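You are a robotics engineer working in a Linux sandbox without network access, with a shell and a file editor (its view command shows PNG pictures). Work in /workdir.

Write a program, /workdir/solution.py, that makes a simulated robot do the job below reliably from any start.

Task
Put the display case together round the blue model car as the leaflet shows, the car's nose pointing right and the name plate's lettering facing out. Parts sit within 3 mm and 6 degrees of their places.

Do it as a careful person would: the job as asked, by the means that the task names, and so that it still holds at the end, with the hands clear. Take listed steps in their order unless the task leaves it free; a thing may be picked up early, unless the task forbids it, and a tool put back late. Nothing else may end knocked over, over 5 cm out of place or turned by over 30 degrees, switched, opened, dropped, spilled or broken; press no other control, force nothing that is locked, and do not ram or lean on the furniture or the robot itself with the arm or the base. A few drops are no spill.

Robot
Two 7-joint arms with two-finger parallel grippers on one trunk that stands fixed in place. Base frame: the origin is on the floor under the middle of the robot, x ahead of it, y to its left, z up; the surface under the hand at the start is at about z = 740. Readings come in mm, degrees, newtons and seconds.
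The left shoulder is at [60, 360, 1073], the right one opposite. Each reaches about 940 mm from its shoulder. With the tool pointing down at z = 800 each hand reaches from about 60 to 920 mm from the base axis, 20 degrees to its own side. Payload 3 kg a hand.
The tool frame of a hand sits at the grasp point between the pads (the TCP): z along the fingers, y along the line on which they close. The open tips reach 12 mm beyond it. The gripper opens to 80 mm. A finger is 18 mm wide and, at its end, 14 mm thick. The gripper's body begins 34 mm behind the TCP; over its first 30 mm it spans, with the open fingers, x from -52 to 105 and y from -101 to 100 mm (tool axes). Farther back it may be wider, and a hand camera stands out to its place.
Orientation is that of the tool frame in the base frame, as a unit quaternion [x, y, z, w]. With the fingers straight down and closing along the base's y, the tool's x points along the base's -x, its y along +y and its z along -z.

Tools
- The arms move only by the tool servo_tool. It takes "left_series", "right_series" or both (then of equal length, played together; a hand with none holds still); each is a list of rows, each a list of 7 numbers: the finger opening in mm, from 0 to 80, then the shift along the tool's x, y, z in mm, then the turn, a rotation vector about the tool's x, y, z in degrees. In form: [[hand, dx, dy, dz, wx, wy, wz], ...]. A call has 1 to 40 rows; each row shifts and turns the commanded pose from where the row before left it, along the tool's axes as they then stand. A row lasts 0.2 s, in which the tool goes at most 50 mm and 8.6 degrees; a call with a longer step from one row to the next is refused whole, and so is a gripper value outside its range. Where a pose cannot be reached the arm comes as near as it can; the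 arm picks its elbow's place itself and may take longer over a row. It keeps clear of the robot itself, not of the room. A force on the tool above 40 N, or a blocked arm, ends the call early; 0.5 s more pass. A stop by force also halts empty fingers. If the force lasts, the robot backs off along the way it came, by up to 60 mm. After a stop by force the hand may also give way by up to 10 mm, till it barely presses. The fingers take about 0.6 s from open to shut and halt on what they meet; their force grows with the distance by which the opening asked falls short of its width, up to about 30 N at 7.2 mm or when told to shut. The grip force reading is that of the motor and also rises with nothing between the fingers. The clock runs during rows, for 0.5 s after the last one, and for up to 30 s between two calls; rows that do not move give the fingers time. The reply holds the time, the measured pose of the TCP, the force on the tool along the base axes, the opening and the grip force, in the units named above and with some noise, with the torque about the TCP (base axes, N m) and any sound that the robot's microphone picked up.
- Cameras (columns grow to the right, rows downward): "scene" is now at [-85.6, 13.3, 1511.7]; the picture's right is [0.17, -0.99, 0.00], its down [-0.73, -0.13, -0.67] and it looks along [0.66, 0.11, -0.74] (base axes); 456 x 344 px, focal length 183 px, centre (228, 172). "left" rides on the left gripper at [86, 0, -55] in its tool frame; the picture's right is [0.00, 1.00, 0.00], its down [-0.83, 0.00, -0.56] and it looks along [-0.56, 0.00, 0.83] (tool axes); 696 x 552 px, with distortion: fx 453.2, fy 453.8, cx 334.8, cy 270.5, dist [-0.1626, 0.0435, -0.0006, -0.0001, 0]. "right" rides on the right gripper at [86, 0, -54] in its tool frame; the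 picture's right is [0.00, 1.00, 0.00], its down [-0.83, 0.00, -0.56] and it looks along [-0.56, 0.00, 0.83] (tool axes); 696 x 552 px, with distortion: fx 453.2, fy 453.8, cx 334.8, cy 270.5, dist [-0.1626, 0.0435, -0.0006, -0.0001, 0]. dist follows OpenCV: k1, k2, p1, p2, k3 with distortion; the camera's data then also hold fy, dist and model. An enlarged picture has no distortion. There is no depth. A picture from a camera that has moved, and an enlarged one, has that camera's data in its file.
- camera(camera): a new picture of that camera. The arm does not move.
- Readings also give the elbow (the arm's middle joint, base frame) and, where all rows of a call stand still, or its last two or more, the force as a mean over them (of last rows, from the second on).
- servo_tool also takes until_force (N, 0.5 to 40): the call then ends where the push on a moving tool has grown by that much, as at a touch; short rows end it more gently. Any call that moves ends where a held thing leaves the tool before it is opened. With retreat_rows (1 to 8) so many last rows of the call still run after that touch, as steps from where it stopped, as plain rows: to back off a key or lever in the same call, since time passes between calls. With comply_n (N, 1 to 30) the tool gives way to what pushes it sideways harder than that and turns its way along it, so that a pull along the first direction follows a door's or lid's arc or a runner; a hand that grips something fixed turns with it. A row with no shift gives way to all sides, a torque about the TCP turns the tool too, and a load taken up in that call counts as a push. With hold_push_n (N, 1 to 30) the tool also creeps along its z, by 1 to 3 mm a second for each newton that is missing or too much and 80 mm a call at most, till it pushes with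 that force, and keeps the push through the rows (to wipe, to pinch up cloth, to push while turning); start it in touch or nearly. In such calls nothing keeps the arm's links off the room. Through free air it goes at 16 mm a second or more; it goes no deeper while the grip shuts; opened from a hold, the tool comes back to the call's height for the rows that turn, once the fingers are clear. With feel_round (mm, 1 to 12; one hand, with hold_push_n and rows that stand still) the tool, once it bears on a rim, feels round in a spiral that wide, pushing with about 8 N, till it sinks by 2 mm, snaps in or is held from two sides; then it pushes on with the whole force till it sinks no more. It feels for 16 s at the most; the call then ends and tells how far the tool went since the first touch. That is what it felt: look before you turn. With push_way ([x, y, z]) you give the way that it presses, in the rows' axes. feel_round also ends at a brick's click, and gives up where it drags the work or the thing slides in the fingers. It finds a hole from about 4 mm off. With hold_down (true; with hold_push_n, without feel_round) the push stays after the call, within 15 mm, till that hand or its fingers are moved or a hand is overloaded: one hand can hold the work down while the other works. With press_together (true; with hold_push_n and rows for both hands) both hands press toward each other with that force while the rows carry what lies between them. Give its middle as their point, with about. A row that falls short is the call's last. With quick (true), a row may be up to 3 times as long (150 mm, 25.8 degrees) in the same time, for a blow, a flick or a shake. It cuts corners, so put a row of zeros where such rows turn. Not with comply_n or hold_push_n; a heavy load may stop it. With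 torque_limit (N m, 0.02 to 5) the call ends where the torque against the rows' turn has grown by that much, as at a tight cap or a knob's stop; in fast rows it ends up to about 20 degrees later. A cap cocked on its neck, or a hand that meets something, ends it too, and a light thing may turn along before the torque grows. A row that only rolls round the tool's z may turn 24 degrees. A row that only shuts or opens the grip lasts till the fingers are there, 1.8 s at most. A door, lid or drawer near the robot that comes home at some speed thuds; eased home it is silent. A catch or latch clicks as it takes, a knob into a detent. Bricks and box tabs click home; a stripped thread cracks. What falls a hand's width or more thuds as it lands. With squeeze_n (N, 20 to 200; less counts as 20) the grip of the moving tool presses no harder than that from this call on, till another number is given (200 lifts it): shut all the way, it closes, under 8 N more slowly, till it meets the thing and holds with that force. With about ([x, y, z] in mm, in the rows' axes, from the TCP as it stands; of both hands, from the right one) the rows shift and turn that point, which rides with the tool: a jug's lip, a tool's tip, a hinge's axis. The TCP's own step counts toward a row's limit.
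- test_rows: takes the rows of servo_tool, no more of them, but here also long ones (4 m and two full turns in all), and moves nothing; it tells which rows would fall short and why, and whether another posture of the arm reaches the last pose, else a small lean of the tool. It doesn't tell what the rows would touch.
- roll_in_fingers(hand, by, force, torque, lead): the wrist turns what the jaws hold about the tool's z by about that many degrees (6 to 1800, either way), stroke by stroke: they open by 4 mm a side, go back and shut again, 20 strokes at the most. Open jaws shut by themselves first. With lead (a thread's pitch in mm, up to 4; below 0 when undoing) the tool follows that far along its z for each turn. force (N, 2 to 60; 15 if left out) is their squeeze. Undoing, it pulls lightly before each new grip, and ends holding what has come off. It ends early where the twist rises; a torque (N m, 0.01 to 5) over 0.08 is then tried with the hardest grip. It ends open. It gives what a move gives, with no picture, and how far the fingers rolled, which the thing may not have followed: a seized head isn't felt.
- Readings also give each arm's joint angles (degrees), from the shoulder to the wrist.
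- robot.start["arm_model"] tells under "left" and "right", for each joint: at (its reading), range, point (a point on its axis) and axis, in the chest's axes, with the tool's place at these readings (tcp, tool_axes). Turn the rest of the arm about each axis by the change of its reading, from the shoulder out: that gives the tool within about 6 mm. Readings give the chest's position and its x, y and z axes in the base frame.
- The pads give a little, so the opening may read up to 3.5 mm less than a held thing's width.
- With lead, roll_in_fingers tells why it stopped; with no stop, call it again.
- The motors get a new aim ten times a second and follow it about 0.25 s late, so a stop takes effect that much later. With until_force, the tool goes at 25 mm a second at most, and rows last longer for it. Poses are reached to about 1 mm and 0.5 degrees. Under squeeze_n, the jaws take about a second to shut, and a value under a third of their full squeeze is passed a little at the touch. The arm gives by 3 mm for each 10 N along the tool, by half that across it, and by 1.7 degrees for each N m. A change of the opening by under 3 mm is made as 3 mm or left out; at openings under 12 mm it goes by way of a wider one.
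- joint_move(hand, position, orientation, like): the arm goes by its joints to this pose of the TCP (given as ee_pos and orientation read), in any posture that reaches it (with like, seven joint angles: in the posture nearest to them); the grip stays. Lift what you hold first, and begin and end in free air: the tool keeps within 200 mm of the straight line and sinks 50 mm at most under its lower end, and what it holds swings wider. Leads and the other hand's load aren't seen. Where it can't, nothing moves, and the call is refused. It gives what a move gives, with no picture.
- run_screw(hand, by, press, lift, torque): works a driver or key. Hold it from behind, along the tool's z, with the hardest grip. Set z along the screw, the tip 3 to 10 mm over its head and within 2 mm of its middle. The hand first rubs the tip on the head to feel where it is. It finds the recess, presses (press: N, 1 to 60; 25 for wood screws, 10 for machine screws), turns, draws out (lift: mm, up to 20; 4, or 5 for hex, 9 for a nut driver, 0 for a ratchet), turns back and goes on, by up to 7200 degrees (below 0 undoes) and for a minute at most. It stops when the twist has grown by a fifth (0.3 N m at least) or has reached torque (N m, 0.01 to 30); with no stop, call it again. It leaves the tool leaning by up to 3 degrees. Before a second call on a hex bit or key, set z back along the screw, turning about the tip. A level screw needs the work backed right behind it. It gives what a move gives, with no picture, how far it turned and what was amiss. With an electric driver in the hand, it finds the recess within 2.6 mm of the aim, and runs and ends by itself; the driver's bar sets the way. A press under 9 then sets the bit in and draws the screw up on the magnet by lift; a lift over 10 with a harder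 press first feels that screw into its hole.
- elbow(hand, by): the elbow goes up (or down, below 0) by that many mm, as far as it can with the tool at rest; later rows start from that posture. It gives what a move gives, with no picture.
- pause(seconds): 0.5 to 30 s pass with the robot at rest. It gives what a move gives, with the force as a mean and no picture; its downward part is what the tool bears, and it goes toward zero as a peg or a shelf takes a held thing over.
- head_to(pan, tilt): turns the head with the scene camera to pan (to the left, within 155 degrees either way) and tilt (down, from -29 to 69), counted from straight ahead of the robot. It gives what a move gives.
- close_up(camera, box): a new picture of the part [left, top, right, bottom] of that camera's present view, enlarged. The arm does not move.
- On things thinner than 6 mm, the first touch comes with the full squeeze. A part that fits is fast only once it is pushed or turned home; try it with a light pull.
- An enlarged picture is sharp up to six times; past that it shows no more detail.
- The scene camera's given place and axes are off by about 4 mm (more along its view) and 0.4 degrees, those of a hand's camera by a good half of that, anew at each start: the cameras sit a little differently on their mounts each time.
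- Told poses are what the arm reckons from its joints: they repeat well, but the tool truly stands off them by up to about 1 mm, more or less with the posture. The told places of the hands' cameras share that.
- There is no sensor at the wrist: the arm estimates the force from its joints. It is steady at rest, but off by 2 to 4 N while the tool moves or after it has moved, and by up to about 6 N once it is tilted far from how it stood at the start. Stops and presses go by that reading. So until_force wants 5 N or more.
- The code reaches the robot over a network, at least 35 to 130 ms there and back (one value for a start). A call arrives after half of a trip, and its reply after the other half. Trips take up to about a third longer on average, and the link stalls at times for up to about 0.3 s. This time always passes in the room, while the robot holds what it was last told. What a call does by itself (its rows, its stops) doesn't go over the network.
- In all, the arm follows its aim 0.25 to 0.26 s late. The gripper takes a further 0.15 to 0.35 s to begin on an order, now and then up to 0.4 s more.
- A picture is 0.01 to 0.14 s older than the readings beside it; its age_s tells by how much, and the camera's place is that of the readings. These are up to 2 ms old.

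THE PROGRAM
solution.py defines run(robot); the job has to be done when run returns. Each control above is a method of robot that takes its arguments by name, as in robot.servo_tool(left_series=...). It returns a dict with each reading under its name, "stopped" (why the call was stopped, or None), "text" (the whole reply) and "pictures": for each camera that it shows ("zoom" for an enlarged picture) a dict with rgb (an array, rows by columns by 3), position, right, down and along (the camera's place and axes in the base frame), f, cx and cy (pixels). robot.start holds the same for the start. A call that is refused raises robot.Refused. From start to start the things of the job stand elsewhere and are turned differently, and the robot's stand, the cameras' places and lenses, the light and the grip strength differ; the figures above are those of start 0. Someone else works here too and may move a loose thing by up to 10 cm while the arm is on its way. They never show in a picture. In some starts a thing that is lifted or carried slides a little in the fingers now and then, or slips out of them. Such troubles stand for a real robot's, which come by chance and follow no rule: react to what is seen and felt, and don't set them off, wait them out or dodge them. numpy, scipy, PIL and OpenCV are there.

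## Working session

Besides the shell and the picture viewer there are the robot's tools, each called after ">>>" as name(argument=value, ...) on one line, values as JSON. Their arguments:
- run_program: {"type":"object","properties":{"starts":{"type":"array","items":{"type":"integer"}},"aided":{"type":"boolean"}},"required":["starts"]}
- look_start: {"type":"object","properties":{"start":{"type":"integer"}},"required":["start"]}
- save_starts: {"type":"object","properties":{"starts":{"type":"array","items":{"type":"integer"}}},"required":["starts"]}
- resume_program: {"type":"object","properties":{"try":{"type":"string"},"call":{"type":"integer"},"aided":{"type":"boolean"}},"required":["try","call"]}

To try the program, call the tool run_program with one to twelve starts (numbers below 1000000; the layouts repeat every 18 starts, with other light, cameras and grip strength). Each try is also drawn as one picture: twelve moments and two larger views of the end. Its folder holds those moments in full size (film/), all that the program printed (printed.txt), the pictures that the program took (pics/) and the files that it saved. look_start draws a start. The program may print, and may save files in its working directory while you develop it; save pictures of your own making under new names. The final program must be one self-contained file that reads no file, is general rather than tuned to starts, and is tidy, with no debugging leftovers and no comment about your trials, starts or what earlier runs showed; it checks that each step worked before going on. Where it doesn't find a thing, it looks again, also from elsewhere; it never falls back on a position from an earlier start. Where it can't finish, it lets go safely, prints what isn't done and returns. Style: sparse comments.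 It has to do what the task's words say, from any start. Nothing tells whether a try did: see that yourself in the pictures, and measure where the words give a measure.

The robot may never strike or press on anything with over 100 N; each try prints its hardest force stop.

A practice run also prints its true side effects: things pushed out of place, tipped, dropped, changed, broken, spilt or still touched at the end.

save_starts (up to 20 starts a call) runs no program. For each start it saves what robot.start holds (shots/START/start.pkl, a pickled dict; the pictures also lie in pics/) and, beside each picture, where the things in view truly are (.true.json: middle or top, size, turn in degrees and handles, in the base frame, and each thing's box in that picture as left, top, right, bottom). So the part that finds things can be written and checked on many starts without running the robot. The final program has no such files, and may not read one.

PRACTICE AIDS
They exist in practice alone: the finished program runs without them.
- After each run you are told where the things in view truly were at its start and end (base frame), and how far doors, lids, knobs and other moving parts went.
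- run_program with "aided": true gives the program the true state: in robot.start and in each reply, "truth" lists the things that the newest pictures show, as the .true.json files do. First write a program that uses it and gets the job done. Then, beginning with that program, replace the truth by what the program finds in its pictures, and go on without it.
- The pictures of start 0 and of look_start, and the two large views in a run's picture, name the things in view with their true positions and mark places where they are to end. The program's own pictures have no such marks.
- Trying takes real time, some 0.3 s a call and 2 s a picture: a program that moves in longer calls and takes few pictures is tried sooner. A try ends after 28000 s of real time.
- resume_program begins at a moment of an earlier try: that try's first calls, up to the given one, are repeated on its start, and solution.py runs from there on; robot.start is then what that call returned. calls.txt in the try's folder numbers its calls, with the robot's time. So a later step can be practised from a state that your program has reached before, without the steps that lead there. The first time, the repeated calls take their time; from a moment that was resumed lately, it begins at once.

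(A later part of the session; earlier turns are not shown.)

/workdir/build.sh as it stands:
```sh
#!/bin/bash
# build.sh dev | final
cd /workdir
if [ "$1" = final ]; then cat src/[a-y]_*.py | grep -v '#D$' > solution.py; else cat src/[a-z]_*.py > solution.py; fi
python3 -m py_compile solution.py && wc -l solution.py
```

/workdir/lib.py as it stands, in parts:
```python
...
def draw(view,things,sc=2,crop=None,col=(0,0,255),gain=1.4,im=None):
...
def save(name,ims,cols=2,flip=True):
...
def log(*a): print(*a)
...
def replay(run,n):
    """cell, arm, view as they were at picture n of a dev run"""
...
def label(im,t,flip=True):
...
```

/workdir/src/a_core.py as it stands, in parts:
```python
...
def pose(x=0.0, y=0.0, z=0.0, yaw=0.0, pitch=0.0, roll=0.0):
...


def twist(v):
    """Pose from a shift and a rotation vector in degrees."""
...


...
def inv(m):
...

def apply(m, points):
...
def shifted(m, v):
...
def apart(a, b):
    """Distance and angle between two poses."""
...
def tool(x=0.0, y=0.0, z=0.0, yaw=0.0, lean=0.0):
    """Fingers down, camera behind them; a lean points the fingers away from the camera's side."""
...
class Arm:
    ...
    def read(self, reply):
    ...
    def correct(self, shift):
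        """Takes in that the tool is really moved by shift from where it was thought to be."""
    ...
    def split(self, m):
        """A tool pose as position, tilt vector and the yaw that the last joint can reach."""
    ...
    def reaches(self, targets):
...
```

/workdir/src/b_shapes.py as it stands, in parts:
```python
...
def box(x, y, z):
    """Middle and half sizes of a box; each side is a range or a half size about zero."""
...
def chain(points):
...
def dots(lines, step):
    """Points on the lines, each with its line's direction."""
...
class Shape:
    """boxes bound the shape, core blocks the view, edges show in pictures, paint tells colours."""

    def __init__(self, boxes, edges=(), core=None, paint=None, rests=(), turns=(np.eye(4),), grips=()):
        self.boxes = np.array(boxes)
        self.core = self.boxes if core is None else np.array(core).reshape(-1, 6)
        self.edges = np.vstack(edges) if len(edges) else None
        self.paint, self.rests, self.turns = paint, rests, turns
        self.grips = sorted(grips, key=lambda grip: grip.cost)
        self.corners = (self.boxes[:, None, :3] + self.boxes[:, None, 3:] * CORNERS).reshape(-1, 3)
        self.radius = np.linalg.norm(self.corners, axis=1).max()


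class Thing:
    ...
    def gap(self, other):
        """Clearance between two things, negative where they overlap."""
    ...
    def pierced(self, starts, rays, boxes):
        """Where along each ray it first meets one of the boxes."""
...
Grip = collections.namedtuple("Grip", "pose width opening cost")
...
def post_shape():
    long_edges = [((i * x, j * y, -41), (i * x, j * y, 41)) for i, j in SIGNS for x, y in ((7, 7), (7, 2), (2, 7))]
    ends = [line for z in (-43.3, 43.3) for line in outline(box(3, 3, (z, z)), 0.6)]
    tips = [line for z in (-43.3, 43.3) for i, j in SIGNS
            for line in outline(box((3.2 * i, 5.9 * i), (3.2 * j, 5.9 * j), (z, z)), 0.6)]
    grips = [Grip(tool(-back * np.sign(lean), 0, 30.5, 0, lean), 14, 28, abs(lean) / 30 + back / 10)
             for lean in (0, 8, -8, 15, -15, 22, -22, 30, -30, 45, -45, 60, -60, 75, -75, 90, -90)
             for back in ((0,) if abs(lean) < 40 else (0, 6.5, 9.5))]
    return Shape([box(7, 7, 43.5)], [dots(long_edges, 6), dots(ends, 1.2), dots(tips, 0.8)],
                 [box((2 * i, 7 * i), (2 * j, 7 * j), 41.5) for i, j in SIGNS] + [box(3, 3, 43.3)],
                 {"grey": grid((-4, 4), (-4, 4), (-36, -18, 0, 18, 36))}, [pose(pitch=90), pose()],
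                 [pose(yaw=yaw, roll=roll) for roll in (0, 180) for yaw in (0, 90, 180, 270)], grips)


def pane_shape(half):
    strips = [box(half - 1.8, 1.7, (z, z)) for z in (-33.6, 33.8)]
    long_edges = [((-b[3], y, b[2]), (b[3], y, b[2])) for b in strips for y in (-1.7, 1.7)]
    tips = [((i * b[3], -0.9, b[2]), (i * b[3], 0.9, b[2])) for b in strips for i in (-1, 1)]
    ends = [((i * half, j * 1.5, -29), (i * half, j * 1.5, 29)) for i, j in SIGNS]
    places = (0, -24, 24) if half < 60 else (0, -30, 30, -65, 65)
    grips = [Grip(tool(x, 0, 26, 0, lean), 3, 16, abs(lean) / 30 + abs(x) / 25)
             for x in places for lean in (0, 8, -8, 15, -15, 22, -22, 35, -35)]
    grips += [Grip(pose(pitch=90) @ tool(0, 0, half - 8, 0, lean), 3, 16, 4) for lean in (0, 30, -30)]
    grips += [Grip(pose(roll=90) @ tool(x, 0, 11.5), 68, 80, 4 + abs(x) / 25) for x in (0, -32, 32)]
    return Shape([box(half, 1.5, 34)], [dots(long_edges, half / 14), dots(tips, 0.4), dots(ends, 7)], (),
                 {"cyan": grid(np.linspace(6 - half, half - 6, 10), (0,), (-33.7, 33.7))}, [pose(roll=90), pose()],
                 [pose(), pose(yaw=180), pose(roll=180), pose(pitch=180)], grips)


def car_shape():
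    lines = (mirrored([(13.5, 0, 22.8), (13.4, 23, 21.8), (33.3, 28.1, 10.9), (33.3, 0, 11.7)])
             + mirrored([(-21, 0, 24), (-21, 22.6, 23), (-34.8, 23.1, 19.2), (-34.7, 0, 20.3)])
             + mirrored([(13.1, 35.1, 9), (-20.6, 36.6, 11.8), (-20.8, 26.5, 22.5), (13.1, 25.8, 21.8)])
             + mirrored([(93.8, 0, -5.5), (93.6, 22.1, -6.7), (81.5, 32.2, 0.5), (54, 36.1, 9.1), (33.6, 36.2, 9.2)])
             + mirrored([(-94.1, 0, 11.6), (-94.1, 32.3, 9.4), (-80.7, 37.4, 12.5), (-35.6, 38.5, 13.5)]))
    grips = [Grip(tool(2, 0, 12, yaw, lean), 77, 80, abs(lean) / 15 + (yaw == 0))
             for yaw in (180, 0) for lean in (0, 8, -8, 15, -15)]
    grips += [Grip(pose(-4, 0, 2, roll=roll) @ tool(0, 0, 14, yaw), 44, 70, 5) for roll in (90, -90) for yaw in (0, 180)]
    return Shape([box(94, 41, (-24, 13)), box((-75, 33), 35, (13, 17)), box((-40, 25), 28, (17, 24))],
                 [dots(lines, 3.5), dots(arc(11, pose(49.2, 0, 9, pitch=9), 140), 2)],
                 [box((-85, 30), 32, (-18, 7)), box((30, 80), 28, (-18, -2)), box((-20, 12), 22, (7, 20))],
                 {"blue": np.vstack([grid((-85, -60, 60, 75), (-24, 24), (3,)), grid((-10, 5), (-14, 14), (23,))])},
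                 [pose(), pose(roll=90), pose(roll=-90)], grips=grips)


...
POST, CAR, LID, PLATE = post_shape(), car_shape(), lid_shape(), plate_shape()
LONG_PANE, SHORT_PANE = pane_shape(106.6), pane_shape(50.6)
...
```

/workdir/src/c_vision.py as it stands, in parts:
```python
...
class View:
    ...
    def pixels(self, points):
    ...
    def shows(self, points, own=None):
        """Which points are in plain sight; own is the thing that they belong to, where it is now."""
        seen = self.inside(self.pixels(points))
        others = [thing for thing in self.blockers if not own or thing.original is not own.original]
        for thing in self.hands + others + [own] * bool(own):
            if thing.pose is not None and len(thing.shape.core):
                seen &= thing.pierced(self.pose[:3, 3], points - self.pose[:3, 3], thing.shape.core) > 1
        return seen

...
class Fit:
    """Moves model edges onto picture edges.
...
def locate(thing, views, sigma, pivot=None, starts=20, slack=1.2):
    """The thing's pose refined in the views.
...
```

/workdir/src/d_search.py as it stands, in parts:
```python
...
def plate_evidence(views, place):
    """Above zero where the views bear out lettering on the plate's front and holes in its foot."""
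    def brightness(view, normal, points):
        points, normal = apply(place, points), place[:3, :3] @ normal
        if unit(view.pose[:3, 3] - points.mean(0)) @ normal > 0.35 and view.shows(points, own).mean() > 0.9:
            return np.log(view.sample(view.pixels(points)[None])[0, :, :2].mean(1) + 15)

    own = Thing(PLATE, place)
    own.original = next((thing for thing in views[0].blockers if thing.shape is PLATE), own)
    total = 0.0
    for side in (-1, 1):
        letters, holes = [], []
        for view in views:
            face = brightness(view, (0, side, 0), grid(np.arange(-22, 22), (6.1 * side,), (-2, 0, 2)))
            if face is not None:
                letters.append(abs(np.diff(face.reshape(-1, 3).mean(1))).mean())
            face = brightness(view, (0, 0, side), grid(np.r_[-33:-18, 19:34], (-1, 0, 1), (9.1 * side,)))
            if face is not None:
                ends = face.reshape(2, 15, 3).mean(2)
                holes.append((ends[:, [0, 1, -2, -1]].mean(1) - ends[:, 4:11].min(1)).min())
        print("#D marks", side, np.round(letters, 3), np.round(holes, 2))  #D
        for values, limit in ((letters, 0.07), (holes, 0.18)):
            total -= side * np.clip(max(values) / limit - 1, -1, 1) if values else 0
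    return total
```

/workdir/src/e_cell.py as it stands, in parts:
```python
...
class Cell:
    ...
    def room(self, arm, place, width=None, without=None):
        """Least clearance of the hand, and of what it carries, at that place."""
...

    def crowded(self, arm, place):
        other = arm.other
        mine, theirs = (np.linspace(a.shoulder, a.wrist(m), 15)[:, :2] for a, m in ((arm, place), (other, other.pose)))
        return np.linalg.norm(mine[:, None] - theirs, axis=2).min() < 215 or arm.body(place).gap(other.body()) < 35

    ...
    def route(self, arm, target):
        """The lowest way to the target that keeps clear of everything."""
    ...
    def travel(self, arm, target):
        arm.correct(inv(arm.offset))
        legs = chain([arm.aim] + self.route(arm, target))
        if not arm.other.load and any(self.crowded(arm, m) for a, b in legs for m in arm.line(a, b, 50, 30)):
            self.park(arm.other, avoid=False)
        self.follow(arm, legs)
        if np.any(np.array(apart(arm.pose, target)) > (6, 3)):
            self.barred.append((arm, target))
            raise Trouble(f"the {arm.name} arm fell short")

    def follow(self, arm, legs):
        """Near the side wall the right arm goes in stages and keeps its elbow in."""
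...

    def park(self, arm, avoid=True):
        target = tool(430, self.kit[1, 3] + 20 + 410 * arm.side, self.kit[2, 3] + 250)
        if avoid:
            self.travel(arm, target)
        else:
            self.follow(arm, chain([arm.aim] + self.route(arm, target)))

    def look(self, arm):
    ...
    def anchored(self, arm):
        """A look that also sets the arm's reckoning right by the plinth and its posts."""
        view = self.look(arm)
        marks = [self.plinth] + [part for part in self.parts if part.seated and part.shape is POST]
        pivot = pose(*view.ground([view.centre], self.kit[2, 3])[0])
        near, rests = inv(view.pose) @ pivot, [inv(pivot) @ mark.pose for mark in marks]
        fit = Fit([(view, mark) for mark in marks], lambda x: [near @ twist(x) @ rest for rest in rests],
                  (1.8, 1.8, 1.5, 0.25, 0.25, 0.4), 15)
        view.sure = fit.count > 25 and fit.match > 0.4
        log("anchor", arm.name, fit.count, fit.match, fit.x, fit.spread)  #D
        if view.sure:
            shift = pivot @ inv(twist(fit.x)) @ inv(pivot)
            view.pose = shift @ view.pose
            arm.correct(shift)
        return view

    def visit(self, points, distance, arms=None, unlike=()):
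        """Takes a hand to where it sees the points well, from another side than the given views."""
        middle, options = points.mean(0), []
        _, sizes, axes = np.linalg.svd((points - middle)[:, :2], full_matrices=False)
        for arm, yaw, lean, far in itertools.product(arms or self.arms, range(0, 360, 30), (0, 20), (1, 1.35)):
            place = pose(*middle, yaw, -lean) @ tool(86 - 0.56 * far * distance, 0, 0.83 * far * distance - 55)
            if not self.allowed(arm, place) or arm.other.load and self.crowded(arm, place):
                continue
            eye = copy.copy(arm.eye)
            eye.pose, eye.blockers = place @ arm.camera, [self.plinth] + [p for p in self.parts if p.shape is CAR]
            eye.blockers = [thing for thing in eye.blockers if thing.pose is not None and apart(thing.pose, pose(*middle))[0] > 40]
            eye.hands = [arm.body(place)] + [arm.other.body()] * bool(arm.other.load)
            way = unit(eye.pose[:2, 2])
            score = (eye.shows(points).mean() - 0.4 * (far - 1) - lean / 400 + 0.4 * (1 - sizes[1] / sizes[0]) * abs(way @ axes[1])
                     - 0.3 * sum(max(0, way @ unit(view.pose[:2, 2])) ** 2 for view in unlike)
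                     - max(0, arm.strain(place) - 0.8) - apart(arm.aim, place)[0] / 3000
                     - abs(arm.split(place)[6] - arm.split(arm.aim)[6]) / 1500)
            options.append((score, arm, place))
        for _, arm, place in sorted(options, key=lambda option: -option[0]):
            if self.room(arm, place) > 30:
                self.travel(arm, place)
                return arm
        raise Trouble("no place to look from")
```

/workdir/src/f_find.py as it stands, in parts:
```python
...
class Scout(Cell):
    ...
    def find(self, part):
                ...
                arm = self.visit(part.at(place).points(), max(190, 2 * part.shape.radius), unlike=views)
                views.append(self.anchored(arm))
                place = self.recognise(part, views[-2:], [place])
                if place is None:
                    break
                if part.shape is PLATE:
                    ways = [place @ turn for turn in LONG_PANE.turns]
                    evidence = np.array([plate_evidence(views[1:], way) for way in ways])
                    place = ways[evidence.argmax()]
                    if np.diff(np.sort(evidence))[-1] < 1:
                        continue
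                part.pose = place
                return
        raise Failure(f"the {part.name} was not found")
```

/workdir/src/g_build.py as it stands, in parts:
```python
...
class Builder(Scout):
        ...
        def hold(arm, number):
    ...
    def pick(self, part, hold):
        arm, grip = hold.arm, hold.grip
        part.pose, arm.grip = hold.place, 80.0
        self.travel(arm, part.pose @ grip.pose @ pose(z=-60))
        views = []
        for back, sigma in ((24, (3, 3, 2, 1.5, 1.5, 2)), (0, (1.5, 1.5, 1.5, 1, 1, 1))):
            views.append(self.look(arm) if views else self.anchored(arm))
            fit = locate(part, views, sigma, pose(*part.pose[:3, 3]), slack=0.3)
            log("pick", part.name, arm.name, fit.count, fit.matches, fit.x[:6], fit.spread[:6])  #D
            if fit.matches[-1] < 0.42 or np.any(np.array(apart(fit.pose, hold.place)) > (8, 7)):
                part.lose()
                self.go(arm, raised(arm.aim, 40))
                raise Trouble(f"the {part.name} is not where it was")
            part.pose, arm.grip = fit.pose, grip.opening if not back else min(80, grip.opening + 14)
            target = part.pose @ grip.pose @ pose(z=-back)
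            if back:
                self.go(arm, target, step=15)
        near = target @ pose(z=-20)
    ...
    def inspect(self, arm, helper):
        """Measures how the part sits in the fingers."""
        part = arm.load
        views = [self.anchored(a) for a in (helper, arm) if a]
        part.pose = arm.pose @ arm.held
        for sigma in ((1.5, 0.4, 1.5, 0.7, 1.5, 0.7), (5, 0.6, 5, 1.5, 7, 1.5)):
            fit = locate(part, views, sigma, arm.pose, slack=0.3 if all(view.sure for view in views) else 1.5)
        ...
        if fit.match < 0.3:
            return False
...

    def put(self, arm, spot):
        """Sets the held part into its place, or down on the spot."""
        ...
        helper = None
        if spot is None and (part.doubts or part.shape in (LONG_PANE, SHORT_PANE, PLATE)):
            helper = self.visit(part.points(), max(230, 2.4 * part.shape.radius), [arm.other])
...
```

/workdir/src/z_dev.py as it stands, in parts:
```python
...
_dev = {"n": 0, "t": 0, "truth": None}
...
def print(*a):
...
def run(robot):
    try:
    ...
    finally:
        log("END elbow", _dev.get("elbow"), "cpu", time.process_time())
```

View /workdir/tmp/m.png

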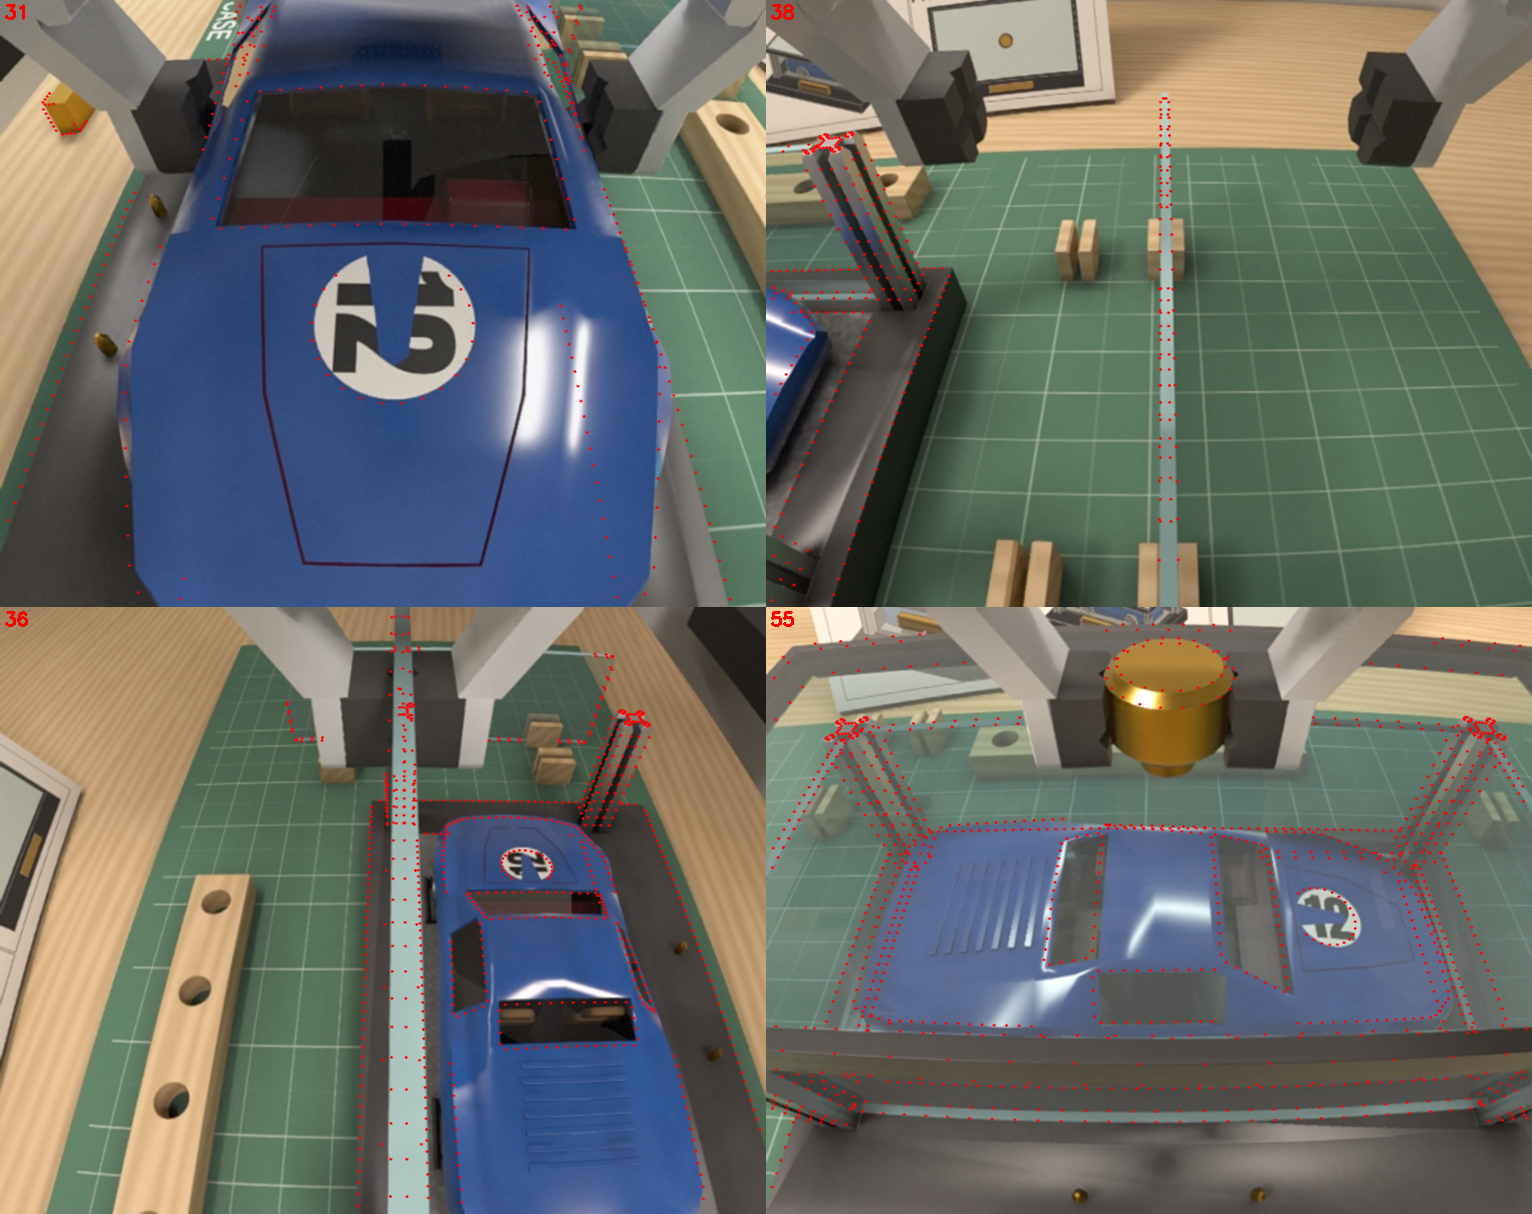

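```bash
cd /workdir; python3 - <<'EOF'
s=open('src/b_shapes.py').read()
s=s.replace('''    """boxes bound the shape, core blocks the view, edges show in pictures, paint tells colours."""

    def __init__(self, boxes, edges=(), core=None, paint=None, rests=(), turns=(np.eye(4),), grips=()):
        self.boxes = np.array(boxes)
        self.core = self.boxes if core is None else np.array(core).reshape(-1, 6)
''','''    """boxes bound the shape and core hides its own edges; an opaque one hides all behind its boxes."""

    def __init__(self, boxes, edges=(), core=None, paint=None, rests=(), turns=(np.eye(4),), grips=(), opaque=False):
        self.boxes = np.array(boxes)
        self.core = self.boxes if core is None else np.array(core).reshape(-1, 6)
        self.cover = self.boxes if opaque else self.core
''')
s=s.replace("pose(roll=-90)], grips=grips)","pose(roll=-90)], grips=grips, opaque=True)")
s=s.replace("dots(tips, 0.4), dots(ends, 7)], (),","dots(tips, 0.4), dots(ends, 7)],\n                 [box(half - 1.8, 1.9, (32.4 * s, 33.4 * s)) for s in (-1, 1)],")
s=s.replace("for yaw in (0, 90, 180, 270)], grips)","for yaw in (0, 90, 180, 270)], grips, True)")
open('src/b_shapes.py','w').write(s)
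s=open('src/c_vision.py').read()
s=s.replace('''            if thing.pose is not None and len(thing.shape.core):
                seen &= thing.pierced(self.pose[:3, 3], points - self.pose[:3, 3], thing.shape.core) > 1
''','''            if thing.pose is not None:
                boxes = thing.shape.core if thing is own else thing.shape.cover
                seen &= thing.pierced(self.pose[:3, 3], points - self.pose[:3, 3], boxes) > 1
''')
open('src/c_vision.py','w').write(s)
s=open('src/e_cell.py').read()
s=s.replace('''        view.sure = fit.count > 25 and fit.match > 0.4
        log("anchor", arm.name, fit.count, fit.match, fit.x, fit.spread)  #D
        if view.sure:
''','''        view.doubt = np.full(3, 2.0)
        log("anchor", arm.name, fit.count, fit.match, fit.x, fit.spread[:3])  #D
        if fit.count > 25 and fit.match > 0.4:
            view.doubt = fit.spread[:3] + 0.2
''')
s=s.replace('''    def crowded(self, arm, place):''','''    def crowded(self, arm, place, gap):''').replace(".min() < 215 or",".min() < gap or")
s=s.replace("any(self.crowded(arm, m) for a, b","any(self.crowded(arm, m, 300) for a, b")
s=s.replace("arm.other.load and self.crowded(arm, place):","arm.other.load and self.crowded(arm, place, 240):")
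s=s.replace('''            if self.room(arm, place) > 30:
                self.travel''','''            if self.room(arm, place) > 30 and (not arm.other.load or arm.reaches(self.route(arm, place))):
                self.travel''')
s=s.replace('''        if not arm.other.load and any(''','''        if not arm.other.load and apart(arm.other.aim, self.parking(arm.other))[0] > 20 and any(''')
s=s.replace('''    def park(self, arm, avoid=True):
        target = tool(430, self.kit[1, 3] + 20 + 410 * arm.side, self.kit[2, 3] + 250)
        if avoid:
            self.travel(arm, target)
        else:
            self.follow(arm, chain([arm.aim] + self.route(arm, target)))
''','''    def parking(self, arm):
        return tool(430, self.kit[1, 3] + 20 + 410 * arm.side, self.kit[2, 3] + 250)

    def park(self, arm):
        self.follow(arm, chain([arm.aim] + self.route(arm, self.parking(arm))))
''').replace("self.park(arm.other, avoid=False)","self.park(arm.other)")
open('src/e_cell.py','w').write(s)
s=open('src/g_build.py').read()
a=s.index("        views = [self.anchored(a) for a in (helper, arm) if a]"); b=s.index("    def put(")
s=s[:a]+'''        views = [self.anchored(a) for a in (arm, helper) if a]
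        part.pose = arm.pose @ arm.held

        def vary(x):
            place = arm.pose @ twist(x[:6]) @ arm.held
            return [inv(view.pose) @ shifted(place, x[6:] * (view is not views[0])) for view in views]

        sway = 0.3 if arm.hold.width < 6 else 1.0
        fit = Fit([(view, part) for view in views], vary, np.r_[4, 0.5, 4, sway, 5, sway, views[0].doubt], 40)
        log("inspect", part.name, fit.count, fit.matches, fit.x, fit.spread[:6])  #D
        if fit.match < 0.3:
            return False
        arm.correct(pose(*fit.x[6:]))
        arm.held = twist(fit.x[:6]) @ arm.held
        part.pose = arm.pose @ arm.held
        return True

'''+s[b:]
s=s.replace("(part.doubts or part.shape in (LONG_PANE, SHORT_PANE, PLATE))","(part.doubts or part.shape is not POST)")
s=s.replace('''        for back, sigma in ((24, (3, 3, 2, 1.5, 1.5, 2)), (0, (1.5, 1.5, 1.5, 1, 1, 1))):''','''        tilt = 0.3 if abs(part.pose[2, :3]).max() > 0.9999 else 1.5
        for back, sigma in ((24, (3, 3, 2, tilt, tilt, 2)), (0, (1.5, 1.5, 1.5, tilt, tilt, 1))):''')
s=s.replace("fit.x[:6], fit.spread[:6])  #D\n            if fit.matches","fit.x[:6])  #D\n            if fit.matches")
open('src/g_build.py','w').write(s)
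s=open('src/d_search.py').read()
s=s.replace('''        print("#D marks", side, np.round(letters, 3), np.round(holes, 2))  #D\n''','')
open('src/d_search.py','w').write(s)
s=open('src/f_find.py').read()
s=s.replace('''                    place = ways[evidence.argmax()]
''','''                    place = ways[evidence.argmax()]
                    log("evidence", evidence)  #D
''')
open('src/f_find.py','w').write(s)
s=open('src/z_dev.py').read()
s=s.replace('''        log("END elbow", _dev.get("elbow"), "cpu", time.process_time())
''','''        log("END elbow", _dev.get("elbow"), "cpu", time.process_time())
        r = robot.camera(camera="scene")
        pickle.dump(dict(r["pictures"]["scene"], truth=r.get("truth")), open("end.pkl", "wb"))
''')
open('src/z_dev.py','w').write(s)
EOF
cat > t20.py <<'EOF'
from lib import *
for n in (33,38,43):
    c,arm=replay('018',n); v=c.anchored(arm); part=c.parts[{33:5,38:6,43:7}[n]]
    for tilt in (1.5,.3):
        f=locate(part,[v],(3,3,2,tilt,tilt,2),pose(*part.pose[:3,3])); print(n,f.count,round(f.match,2),f.x)
for n in (36,41,46,51):
    c,h=replay('018',n-1); hv=c.anchored(h); c,arm=replay('018',n); ov=c.anchored(arm)
    c.anchored=lambda a:ov if a is arm else hv; arm.hold=Grip(0,30,0,0); hv.blockers=ov.blockers; c.inspect(arm,h)
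EOF
python3 t20.py | cut -c1-200; ./build.sh dev
```

```text
anchor left 203 0.8651119132945086 [ 0.12 -0.03  0.12 -0.   -0.06  0.12] [0.12 0.1  0.31]
33 54 0.8 [ 0.56  0.07 -0.87  0.   -0.53 -0.1 ]
33 54 0.79 [ 1.13  0.07 -0.49  0.   -0.04 -0.1 ]
anchor left 196 0.724091245713277 [ 1.01  0.17 -1.98  0.52  0.26  0.02] [0.67 0.31 0.32]
38 54 0.82 [ 1.29 -0.03  0.07  0.02 -1.14  0.02]
38 56 0.75 [ 2.67 -0.01  0.97  0.   -0.11 -0.  ]
anchor left 87 0.7373108607767699 [ 0.69 -0.    0.07 -0.05 -0.03 -0.03] [0.21 0.44 0.66]
43 84 0.78 [ 0.15 -0.13 -0.16 -0.13 -0.    0.  ]
43 84 0.78 [ 0.15 -0.1  -0.16 -0.06 -0.    0.02]
anchor right 652 0.7365492986004006 [ 0.85  0.23 -0.87 -0.06 -0.04 -0.07] [0.18 0.29 0.53]
anchor left 279 0.5636041153950072 [-0.75 -1.44 -0.   -0.02 -0.23  0.16] [0.1  0.4  0.35]
inspect long pane 99 [0.71 0.69] [ 0.13 -0.44 -0.26  0.01  0.69 -0.08  0.08 -0.    0.37] [0.68 0.11 0.6  0.44 0.33 0.1 ]
anchor right 574 0.6704325260747751 [ 0.26 -0.34 -0.33 -0.13 -0.02 -0.27] [0.29 0.26 0.48]
anchor left 262 0.6410038600311367 [-0.78 -1.64  0.29  0.14 -0.08  0.01] [0.11 0.42 0.26]
inspect long pane 106 [0.76 0.57] [-3.05 -0.41  1.4  -0.6  -0.02  0.04  0.08 -0.08  0.22] [0.73 0.11 0.48 0.44 0.28 0.1 ]
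anchor right 420 0.665989977892549 [ 0.44  2.21 -0.38  0.25 -0.09 -0.12] [0.3  0.42 0.58]
anchor left 296 0.6066325277966546 [-0.1  -0.68 -0.34  0.41  0.03  0.02] [0.22 0.11 0.33]
inspect short pane 186 [0.71 0.59] [-0.27  0.13  1.15 -0.02  0.08 -0.03 -0.11  0.04  0.37] [0.28 0.06 0.46 0.09 0.19 0.11]
anchor right 307 0.6358711052158309 [ 0.83  2.03  0.03  0.16 -0.07 -0.09] [0.58 0.47 0.74]
anchor left 293 0.6239221551175228 [ 0.47  0.04  0.16  0.04 -0.13  0.11] [0.21 0.12 0.31]
inspect short pane 185 [0.69 0.54] [ 0.12  0.2  -0.21 -0.    0.32 -0.08 -0.21  0.12  0.2 ] [0.28 0.06 0.46 0.09 0.2  0.11]
1331 solution.py
```

```bash
cd /workdir; cat > t21.py <<'EOF'
from lib import *
ims=[]
for n in (36,41,46):
    c,h=replay('018',n-1); hv=c.anchored(h); c,arm=replay('018',n); ov=c.anchored(arm)
    c.anchored=lambda a:ov if a is arm else hv; arm.hold=Grip(0,3,0,0); hv.blockers=ov.blockers; c.inspect(arm,h)
    p=arm.load; ims.append(label(draw(hv,[p],480/696),str(n))); half=p.shape.boxes[0,3]
    for sx in(-1,1):
        u,v=hv.pixels(apply(p.pose,(sx*half,0,0))); u=np.clip(u,80,616); v=np.clip(v,80,472)
        ims.append(label(draw(hv,[p],3,(u-80,v-70,u+80,v+70),gain=1.1),''))
save('tmp/m.png',ims,3,False)
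EOF
python3 t21.py >/dev/null
```

```text
(no output)
```

View /workdir/tmp/m.png

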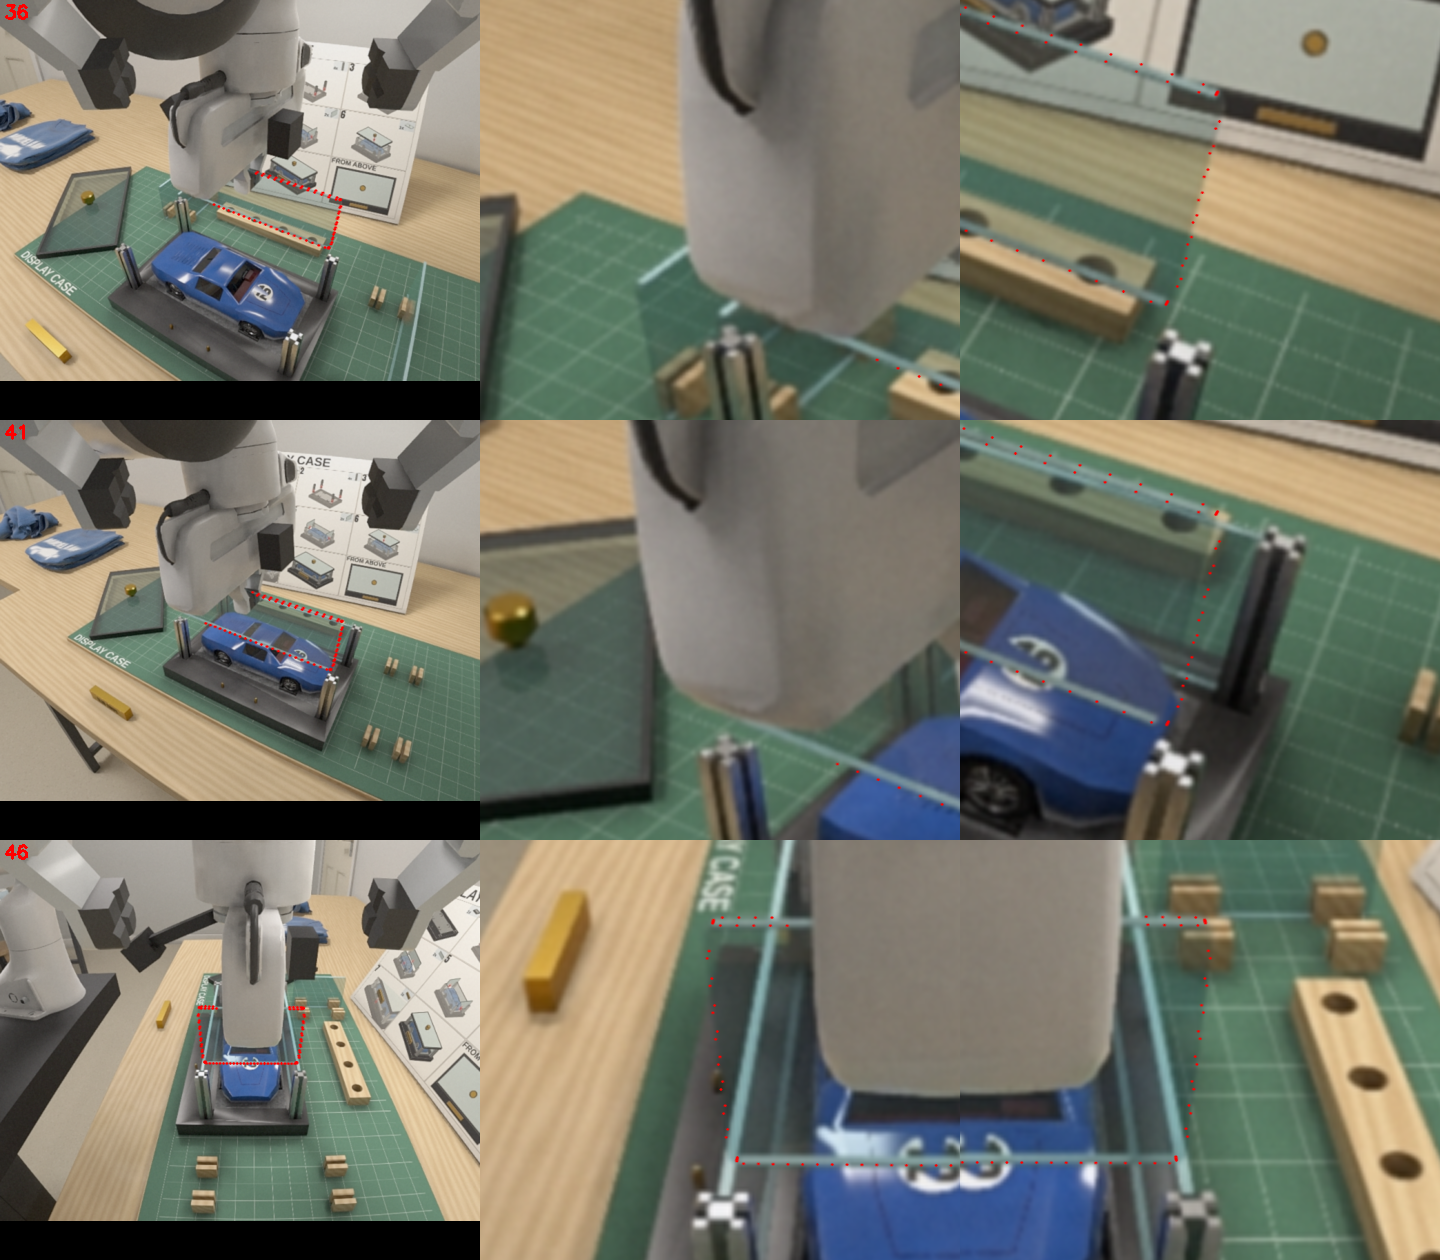

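```bash
cd /workdir; python3 - <<'EOF'
s=open('src/g_build.py').read()
s=s.replace('''        fit = Fit([(view, part) for view in views], vary, np.r_[4, 0.5, 4, sway, 5, sway, views[0].doubt], 40)
        log("inspect", part.name, fit.count, fit.matches, fit.x, fit.spread[:6])  #D
''','''        steady, slid = (Fit([(view, part) for view in views], vary, np.r_[s, 0.4, s, sway, s, sway, views[0].doubt], n)
                        for s, n in ((0.8, 10), (5, 60)))
        fit = slid if slid.match > steady.match + (0.01 if part.doubts else 0.04) else steady
        log("inspect", part.name, fit.count, steady.matches, steady.x[:6], "SLID" if fit is slid else "", slid.match - steady.match, slid.x[[0, 2, 4]])  #D
''')
s=s.replace('''        for back, sigma in ((24, (3, 3, 2, tilt, tilt, 2)), (0, (1.5, 1.5, 1.5, tilt, tilt, 1))):''','''        play = 1.5 if part.gap(self.holders) < -2 else 3
        for back, sigma in ((24, (play, play, 1.5, tilt, tilt, play / 2)), (0, (1, 1, 1, tilt, tilt, 1))):''')
open('src/g_build.py','w').write(s)
EOF
./build.sh dev
cat > ev.py <<'EOF'
import sys,glob,re,pickle,numpy as np
# ev.py run : short digest of each start's log
for d in sorted(glob.glob(f'/workdir/runs/{sys.argv[1]}_*'),key=lambda s:int(s.split('start')[1])):
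    L=open(d+'/log.txt').read().split('\n'); print('==',d.split('/')[-1],[l for l in L if 'END' in l])
    for l in L:
        nums=[float(x) for x in re.findall(r'-?\d+\.\d*',l)]
        w=l.split()
        if len(w)<3: continue
        k=w[2]; bad=k in('PRINT',) or (k=='!!' and 'joint_move' not in l) or not w[1].startswith('#') or 'SLID' in l
        if k=='down': bad=abs(nums[0])>2.5 or max(map(abs,nums[1:3]))>1.5
        if k=='grip': bad=max(map(abs,nums[1:4]))>1.5
        if k=='check': bad=nums[0]<.55 or 1.6<nums[-1]<20
        if k=='anchor': bad=int(w[4])>60 and (nums[0]<.42 or max(map(abs,nums[1:4]))>3.2)
        if k=='recognise': bad=not nums
        if bad: print('  ',l[:int(sys.argv[2]) if len(sys.argv)>2 else 150])
EOF
```

```text
1334 solution.py
```

>>> run_program(starts=[2,4,7,9,14,16], aided=true)

```text
start 2: the program ran to its end; ended at 379 s after 241 calls; force stops 0; side effects: case pane is still touched; picture: runs/019_start2/film.png
truly, at the start (base frame, mm): slotted corner post middle [815.0, 205.0, 793.0], turned -90.0 degrees; slotted corner post middle [815.0, 155.0, 793.0], turned -90.0 degrees; slotted corner post middle [815.0, 105.0, 793.0], turned -90.0 degrees; slotted corner post middle [815.0, 55.0, 793.0], turned -90.0 degrees; blue model car middle [653.0, -257.0, 769.0], turned -113.0 degrees; long clear pane middle [690.0, -60.0, 784.0], turned 0.0 degrees; long clear pane middle [690.0, -100.0, 784.0], turned 0.0 degrees; short clear pane middle [802.0, 300.0, 784.0], turned 0.0 degrees; short clear pane middle [802.0, 260.0, 784.0], turned 0.0 degrees; clear case lid middle [644.0, 413.0, 766.0], turned -10.0 degrees; name plate middle [626.0, 276.0, 759.0], turned -9.0 degrees; case plinth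 middle [657.0, 115.0, 765.0], turned -90.0 degrees; display case project board middle [710.0, 105.0, 754.0], turned -90.0 degrees
truly, at the end (base frame, mm): slotted corner post middle [721.0, 226.0, 797.0], turned 0.0 degrees; slotted corner post middle [613.0, 225.0, 797.0], turned -90.0 degrees; slotted corner post middle [613.0, 4.0, 797.0], turned -90.0 degrees; slotted corner post middle [721.0, 5.0, 797.0], turned -90.0 degrees; blue model car middle [668.0, 115.0, 796.0], turned -90.0 degrees; long clear pane middle [721.0, 116.0, 806.0], turned -90.0 degrees; long clear pane middle [612.0, 114.0, 806.0], turned 90.0 degrees; short clear pane middle [802.0, 300.0, 784.0], turned 0.0 degrees; short clear pane middle [667.0, 6.0, 889.0], turned 0.0 degrees; clear case lid middle [644.0, 413.0, 766.0], turned -10.0 degrees; name plate middle [497.0, 275.0, 749.0], turned -90.0 degrees; case plinth middle [657.0, 115.0, 765.0], turned -90.0 degrees; display case project board middle [710.0, 105.0, 754.0], turned -90.0 degrees; display case leaflet middle [1010.0, 81.0, 873.0], turned -86.0 degrees
the corner post did not go home
no place to look from
no place to look from
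no place to look from
no place to look from
no place to look from
no place to look from
no place to look from
no place to look from
no place to look from
no place to look from
no place to look from
no place to look from
no place to look from
no place to look from
no place to look from
no place to look from
no place to look from
no place to look from
no place to look from
no place to look from
no place to look from
no place to look from
no place to look from
Stopped: the short pane could not be put in its place
Not done: short pane, short pane, lid, name plate

start 4: the program ran to its end; ended at 155 s after 73 calls; force stops 0; side effects: none; picture: runs/019_start4/film.png
truly, at the start (base frame, mm): slotted corner post middle [765.0, 55.0, 793.0], turned -90.0 degrees; slotted corner post middle [765.0, 5.0, 793.0], turned -90.0 degrees; slotted corner post middle [765.0, -45.0, 793.0], turned -90.0 degrees; slotted corner post middle [765.0, -95.0, 793.0], turned -90.0 degrees; blue model car middle [648.0, -385.0, 769.0], turned -86.0 degrees; long clear pane middle [640.0, -210.0, 784.0], turned 0.0 degrees; long clear pane middle [640.0, -250.0, 784.0], turned 0.0 degrees; short clear pane middle [752.0, 150.0, 784.0], turned 0.0 degrees; short clear pane middle [752.0, 110.0, 784.0], turned 0.0 degrees; clear case lid middle [572.0, 316.0, 764.0], turned 165.0 degrees; name plate middle [553.0, 143.0, 759.0], turned -19.0 degrees; case plinth middle [607.0, -35.0, 765.0], turned -90.0 degrees; display case project board middle [660.0, -45.0, 754.0], turned -90.0 degrees
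truly, at the end (base frame, mm): slotted corner post middle [765.0, 55.0, 793.0], turned -90.0 degrees; slotted corner post middle [765.0, 5.0, 793.0], turned -90.0 degrees; slotted corner post middle [765.0, -45.0, 793.0], turned -90.0 degrees; slotted corner post middle [765.0, -95.0, 793.0], turned -90.0 degrees; blue model car middle [648.0, -385.0, 769.0], turned -86.0 degrees; long clear pane middle [640.0, -210.0, 784.0], turned 0.0 degrees; long clear pane middle [640.0, -250.0, 784.0], turned 0.0 degrees; short clear pane middle [752.0, 150.0, 784.0], turned 0.0 degrees; short clear pane middle [752.0, 110.0, 784.0], turned 0.0 degrees; clear case lid middle [572.0, 316.0, 764.0], turned 165.0 degrees; name plate middle [553.0, 143.0, 759.0], turned -19.0 degrees; folded blue t-shirt middle [760.0, 653.0, 771.0], turned -89.0 degrees; folded blue t-shirt middle [763.0, 657.0, 750.0], turned -91.0 degrees
Stopped: the car was not found
Not done: corner post, corner post, corner post, corner post, car, long pane, long pane, short pane, short pane, lid, name plate

start 7: the program ran to its end; ended at 191 s after 94 calls; force stops 0; side effects: none; picture: runs/019_start7/film.png
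truly, at the start (base frame, mm): slotted corner post middle [615.0, 205.0, 793.0], turned -90.0 degrees; slotted corner post middle [615.0, 155.0, 793.0], turned -90.0 degrees; slotted corner post middle [615.0, 105.0, 793.0], turned -90.0 degrees; slotted corner post middle [615.0, 55.0, 793.0], turned -90.0 degrees; blue model car middle [471.0, -256.0, 769.0], turned 47.0 degrees; long clear pane middle [490.0, -60.0, 784.0], turned 0.0 degrees; long clear pane middle [490.0, -100.0, 784.0], turned 0.0 degrees; short clear pane middle [602.0, 300.0, 784.0], turned 0.0 degrees; short clear pane middle [602.0, 260.0, 784.0], turned 0.0 degrees; clear case lid middle [486.0, 481.0, 765.0], turned 144.0 degrees; name plate middle [440.0, 283.0, 759.0], turned 0.0 degrees; case plinth middle [457.0, 115.0, 765.0], turned -90.0 degrees; display case project board middle [510.0, 105.0, 754.0], turned -90.0 degrees; display case leaflet middle [826.0, 168.0, 873.0], turned -101.0 degrees
truly, at the end (base frame, mm): slotted corner post middle [615.0, 205.0, 793.0], turned -90.0 degrees; slotted corner post middle [615.0, 155.0, 793.0], turned -90.0 degrees; slotted corner post middle [615.0, 105.0, 793.0], turned -90.0 degrees; slotted corner post middle [615.0, 55.0, 793.0], turned -90.0 degrees; blue model car middle [471.0, -256.0, 769.0], turned 47.0 degrees; long clear pane middle [490.0, -60.0, 784.0], turned 0.0 degrees; long clear pane middle [490.0, -100.0, 784.0], turned 0.0 degrees; short clear pane middle [602.0, 300.0, 784.0], turned 0.0 degrees; short clear pane middle [602.0, 260.0, 784.0], turned 0.0 degrees; clear case lid middle [486.0, 481.0, 765.0], turned 144.0 degrees; name plate middle [440.0, 283.0, 759.0], turned 0.0 degrees; folded blue t-shirt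 middle [610.0, 803.0, 771.0], turned -89.0 degrees; folded blue t-shirt middle [613.0, 807.0, 750.0], turned -91.0 degrees
Stopped: the car was not found
Not done: corner post, corner post, corner post, corner post, car, long pane, long pane, short pane, short pane, lid, name plate

start 9: the program ran to its end; ended at 350 s after 217 calls; force stops 0; side effects: case pane is still touched; picture: runs/019_start9/film.png
truly, at the start (base frame, mm): slotted corner post middle [615.0, 105.0, 793.0], turned -90.0 degrees; slotted corner post middle [615.0, 55.0, 793.0], turned -90.0 degrees; slotted corner post middle [615.0, 5.0, 793.0], turned -90.0 degrees; slotted corner post middle [615.0, -45.0, 793.0], turned -90.0 degrees; blue model car middle [462.0, -364.0, 769.0], turned 114.0 degrees; long clear pane middle [490.0, -160.0, 784.0], turned 0.0 degrees; long clear pane middle [490.0, -200.0, 784.0], turned 0.0 degrees; short clear pane middle [602.0, 200.0, 784.0], turned 0.0 degrees; short clear pane middle [602.0, 160.0, 784.0], turned 0.0 degrees; clear case lid middle [460.0, 349.0, 764.0], turned 5.0 degrees; name plate middle [393.0, 193.0, 759.0], turned -142.0 degrees; display case leaflet middle [816.0, 142.0, 873.0], turned -83.0 degrees; case plinth middle [457.0, 15.0, 765.0], turned -90.0 degrees; display case project board middle [510.0, 5.0, 754.0], turned -90.0 degrees
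truly, at the end (base frame, mm): slotted corner post middle [521.0, 125.0, 797.0], turned 0.0 degrees; slotted corner post middle [413.0, 125.0, 797.0], turned 0.0 degrees; slotted corner post middle [413.0, -95.0, 797.0], turned -90.0 degrees; slotted corner post middle [521.0, -95.0, 797.0], turned -180.0 degrees; blue model car middle [467.0, 16.0, 796.0], turned -90.0 degrees; long clear pane middle [521.0, 15.0, 806.0], turned 90.0 degrees; long clear pane middle [413.0, 16.0, 806.0], turned 90.0 degrees; short clear pane middle [602.0, 200.0, 784.0], turned 0.0 degrees; short clear pane middle [466.0, -95.0, 889.0], turned 0.0 degrees; clear case lid middle [460.0, 350.0, 764.0], turned 5.0 degrees; name plate middle [393.0, 193.0, 759.0], turned -142.0 degrees; case plinth middle [457.0, 15.0, 765.0], turned -90.0 degrees; display case project board middle [510.0, 5.0, 754.0], turned -90.0 degrees; display case leaflet middle [816.0, 142.0, 873.0], turned -83.0 degrees
no place to look from
no place to look from
no place to look from
no place to look from
no place to look from
no place to look from
no place to look from
no place to look from
no place to look from
no place to look from
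no place to look from
no place to look from
no place to look from
no place to look from
no place to look from
no place to look from
no place to look from
no place to look from
no place to look from
no place to look from
no place to look from
no place to look from
no place to look from
Stopped: the short pane could not be put in its place
Not done: short pane, short pane, lid, name plate

start 14: the program ran to its end; ended at 158 s after 79 calls; force stops 0; side effects: none; picture: runs/019_start14/film.png
truly, at the start (base frame, mm): slotted corner post middle [815.0, 205.0, 793.0], turned -90.0 degrees; slotted corner post middle [815.0, 155.0, 793.0], turned -90.0 degrees; slotted corner post middle [815.0, 105.0, 793.0], turned -90.0 degrees; slotted corner post middle [815.0, 55.0, 793.0], turned -90.0 degrees; blue model car middle [761.0, -249.0, 769.0], turned 67.0 degrees; long clear pane middle [690.0, -60.0, 784.0], turned 0.0 degrees; long clear pane middle [690.0, -100.0, 784.0], turned 0.0 degrees; short clear pane middle [802.0, 300.0, 784.0], turned 0.0 degrees; short clear pane middle [802.0, 260.0, 784.0], turned 0.0 degrees; clear case lid middle [695.0, 418.0, 766.0], turned 6.0 degrees; name plate middle [640.0, 283.0, 759.0], turned 0.0 degrees; case plinth middle [657.0, 115.0, 765.0], turned -90.0 degrees; display case project board middle [710.0, 105.0, 754.0], turned -90.0 degrees; display case leaflet middle [991.0, 28.0, 873.0], turned -92.0 degrees
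truly, at the end (base frame, mm): slotted corner post middle [815.0, 205.0, 793.0], turned -90.0 degrees; slotted corner post middle [815.0, 155.0, 793.0], turned -90.0 degrees; slotted corner post middle [815.0, 105.0, 793.0], turned -90.0 degrees; slotted corner post middle [815.0, 55.0, 793.0], turned -90.0 degrees; blue model car middle [761.0, -249.0, 769.0], turned 67.0 degrees; long clear pane middle [690.0, -60.0, 784.0], turned 0.0 degrees; long clear pane middle [690.0, -100.0, 784.0], turned 0.0 degrees; clear case lid middle [695.0, 418.0, 766.0], turned 6.0 degrees; folded blue t-shirt middle [810.0, 803.0, 771.0], turned -89.0 degrees
Stopped: the car was not found
Not done: corner post, corner post, corner post, corner post, car, long pane, long pane, short pane, short pane, lid, name plate

start 16: the program ran to its end; ended at 95 s after 47 calls; force stops 0; side effects: none; picture: runs/019_start16/film.png
truly, at the start (base frame, mm): slotted corner post middle [665.0, 205.0, 793.0], turned -90.0 degrees; slotted corner post middle [665.0, 155.0, 793.0], turned -90.0 degrees; slotted corner post middle [665.0, 105.0, 793.0], turned -90.0 degrees; slotted corner post middle [665.0, 55.0, 793.0], turned -90.0 degrees; blue model car middle [606.0, -237.0, 769.0], turned -95.0 degrees; long clear pane middle [540.0, -60.0, 784.0], turned 0.0 degrees; long clear pane middle [540.0, -100.0, 784.0], turned 0.0 degrees; short clear pane middle [652.0, 300.0, 784.0], turned 0.0 degrees; short clear pane middle [652.0, 260.0, 784.0], turned 0.0 degrees; clear case lid middle [450.0, 438.0, 765.0], turned -10.0 degrees; name plate middle [383.0, 224.0, 746.0], turned 85.0 degrees; case plinth middle [507.0, 115.0, 765.0], turned -90.0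 degrees; display case project board middle [560.0, 105.0, 754.0], turned -90.0 degrees; display case leaflet middle [867.0, 197.0, 873.0], turned -87.0 degrees
truly, at the end (base frame, mm): slotted corner post middle [665.0, 205.0, 793.0], turned -90.0 degrees; slotted corner post middle [665.0, 155.0, 793.0], turned -90.0 degrees; slotted corner post middle [665.0, 105.0, 793.0], turned -90.0 degrees; slotted corner post middle [665.0, 55.0, 793.0], turned -90.0 degrees; blue model car middle [606.0, -237.0, 769.0], turned -95.0 degrees; long clear pane middle [540.0, -60.0, 784.0], turned 0.0 degrees; long clear pane middle [540.0, -100.0, 784.0], turned 0.0 degrees; short clear pane middle [652.0, 300.0, 784.0], turned 0.0 degrees; short clear pane middle [652.0, 260.0, 784.0], turned 0.0 degrees; clear case lid middle [450.0, 438.0, 765.0], turned -10.0 degrees; name plate middle [383.0, 224.0, 746.0], turned 85.0 degrees; display case project board middle [560.0, 105.0, 754.0], turned -90.0 degrees; case plinth middle [507.0, 115.0, 765.0], turned -90.0 degrees; folded blue t-shirt middle [660.0, 803.0, 771.0], turned -89.0 degrees; folded blue t-shirt middle [663.0, 807.0, 750.0], turned -91.0 degrees
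Stopped: the right arm was stopped: stopped in row 7 (right hand): the arm was blocked (forearm on something outside); the commanded pose is now the measured one
Not done: corner post, corner post, corner post, corner post, car, long pane, long pane, short pane, short pane, lid, name plate
```

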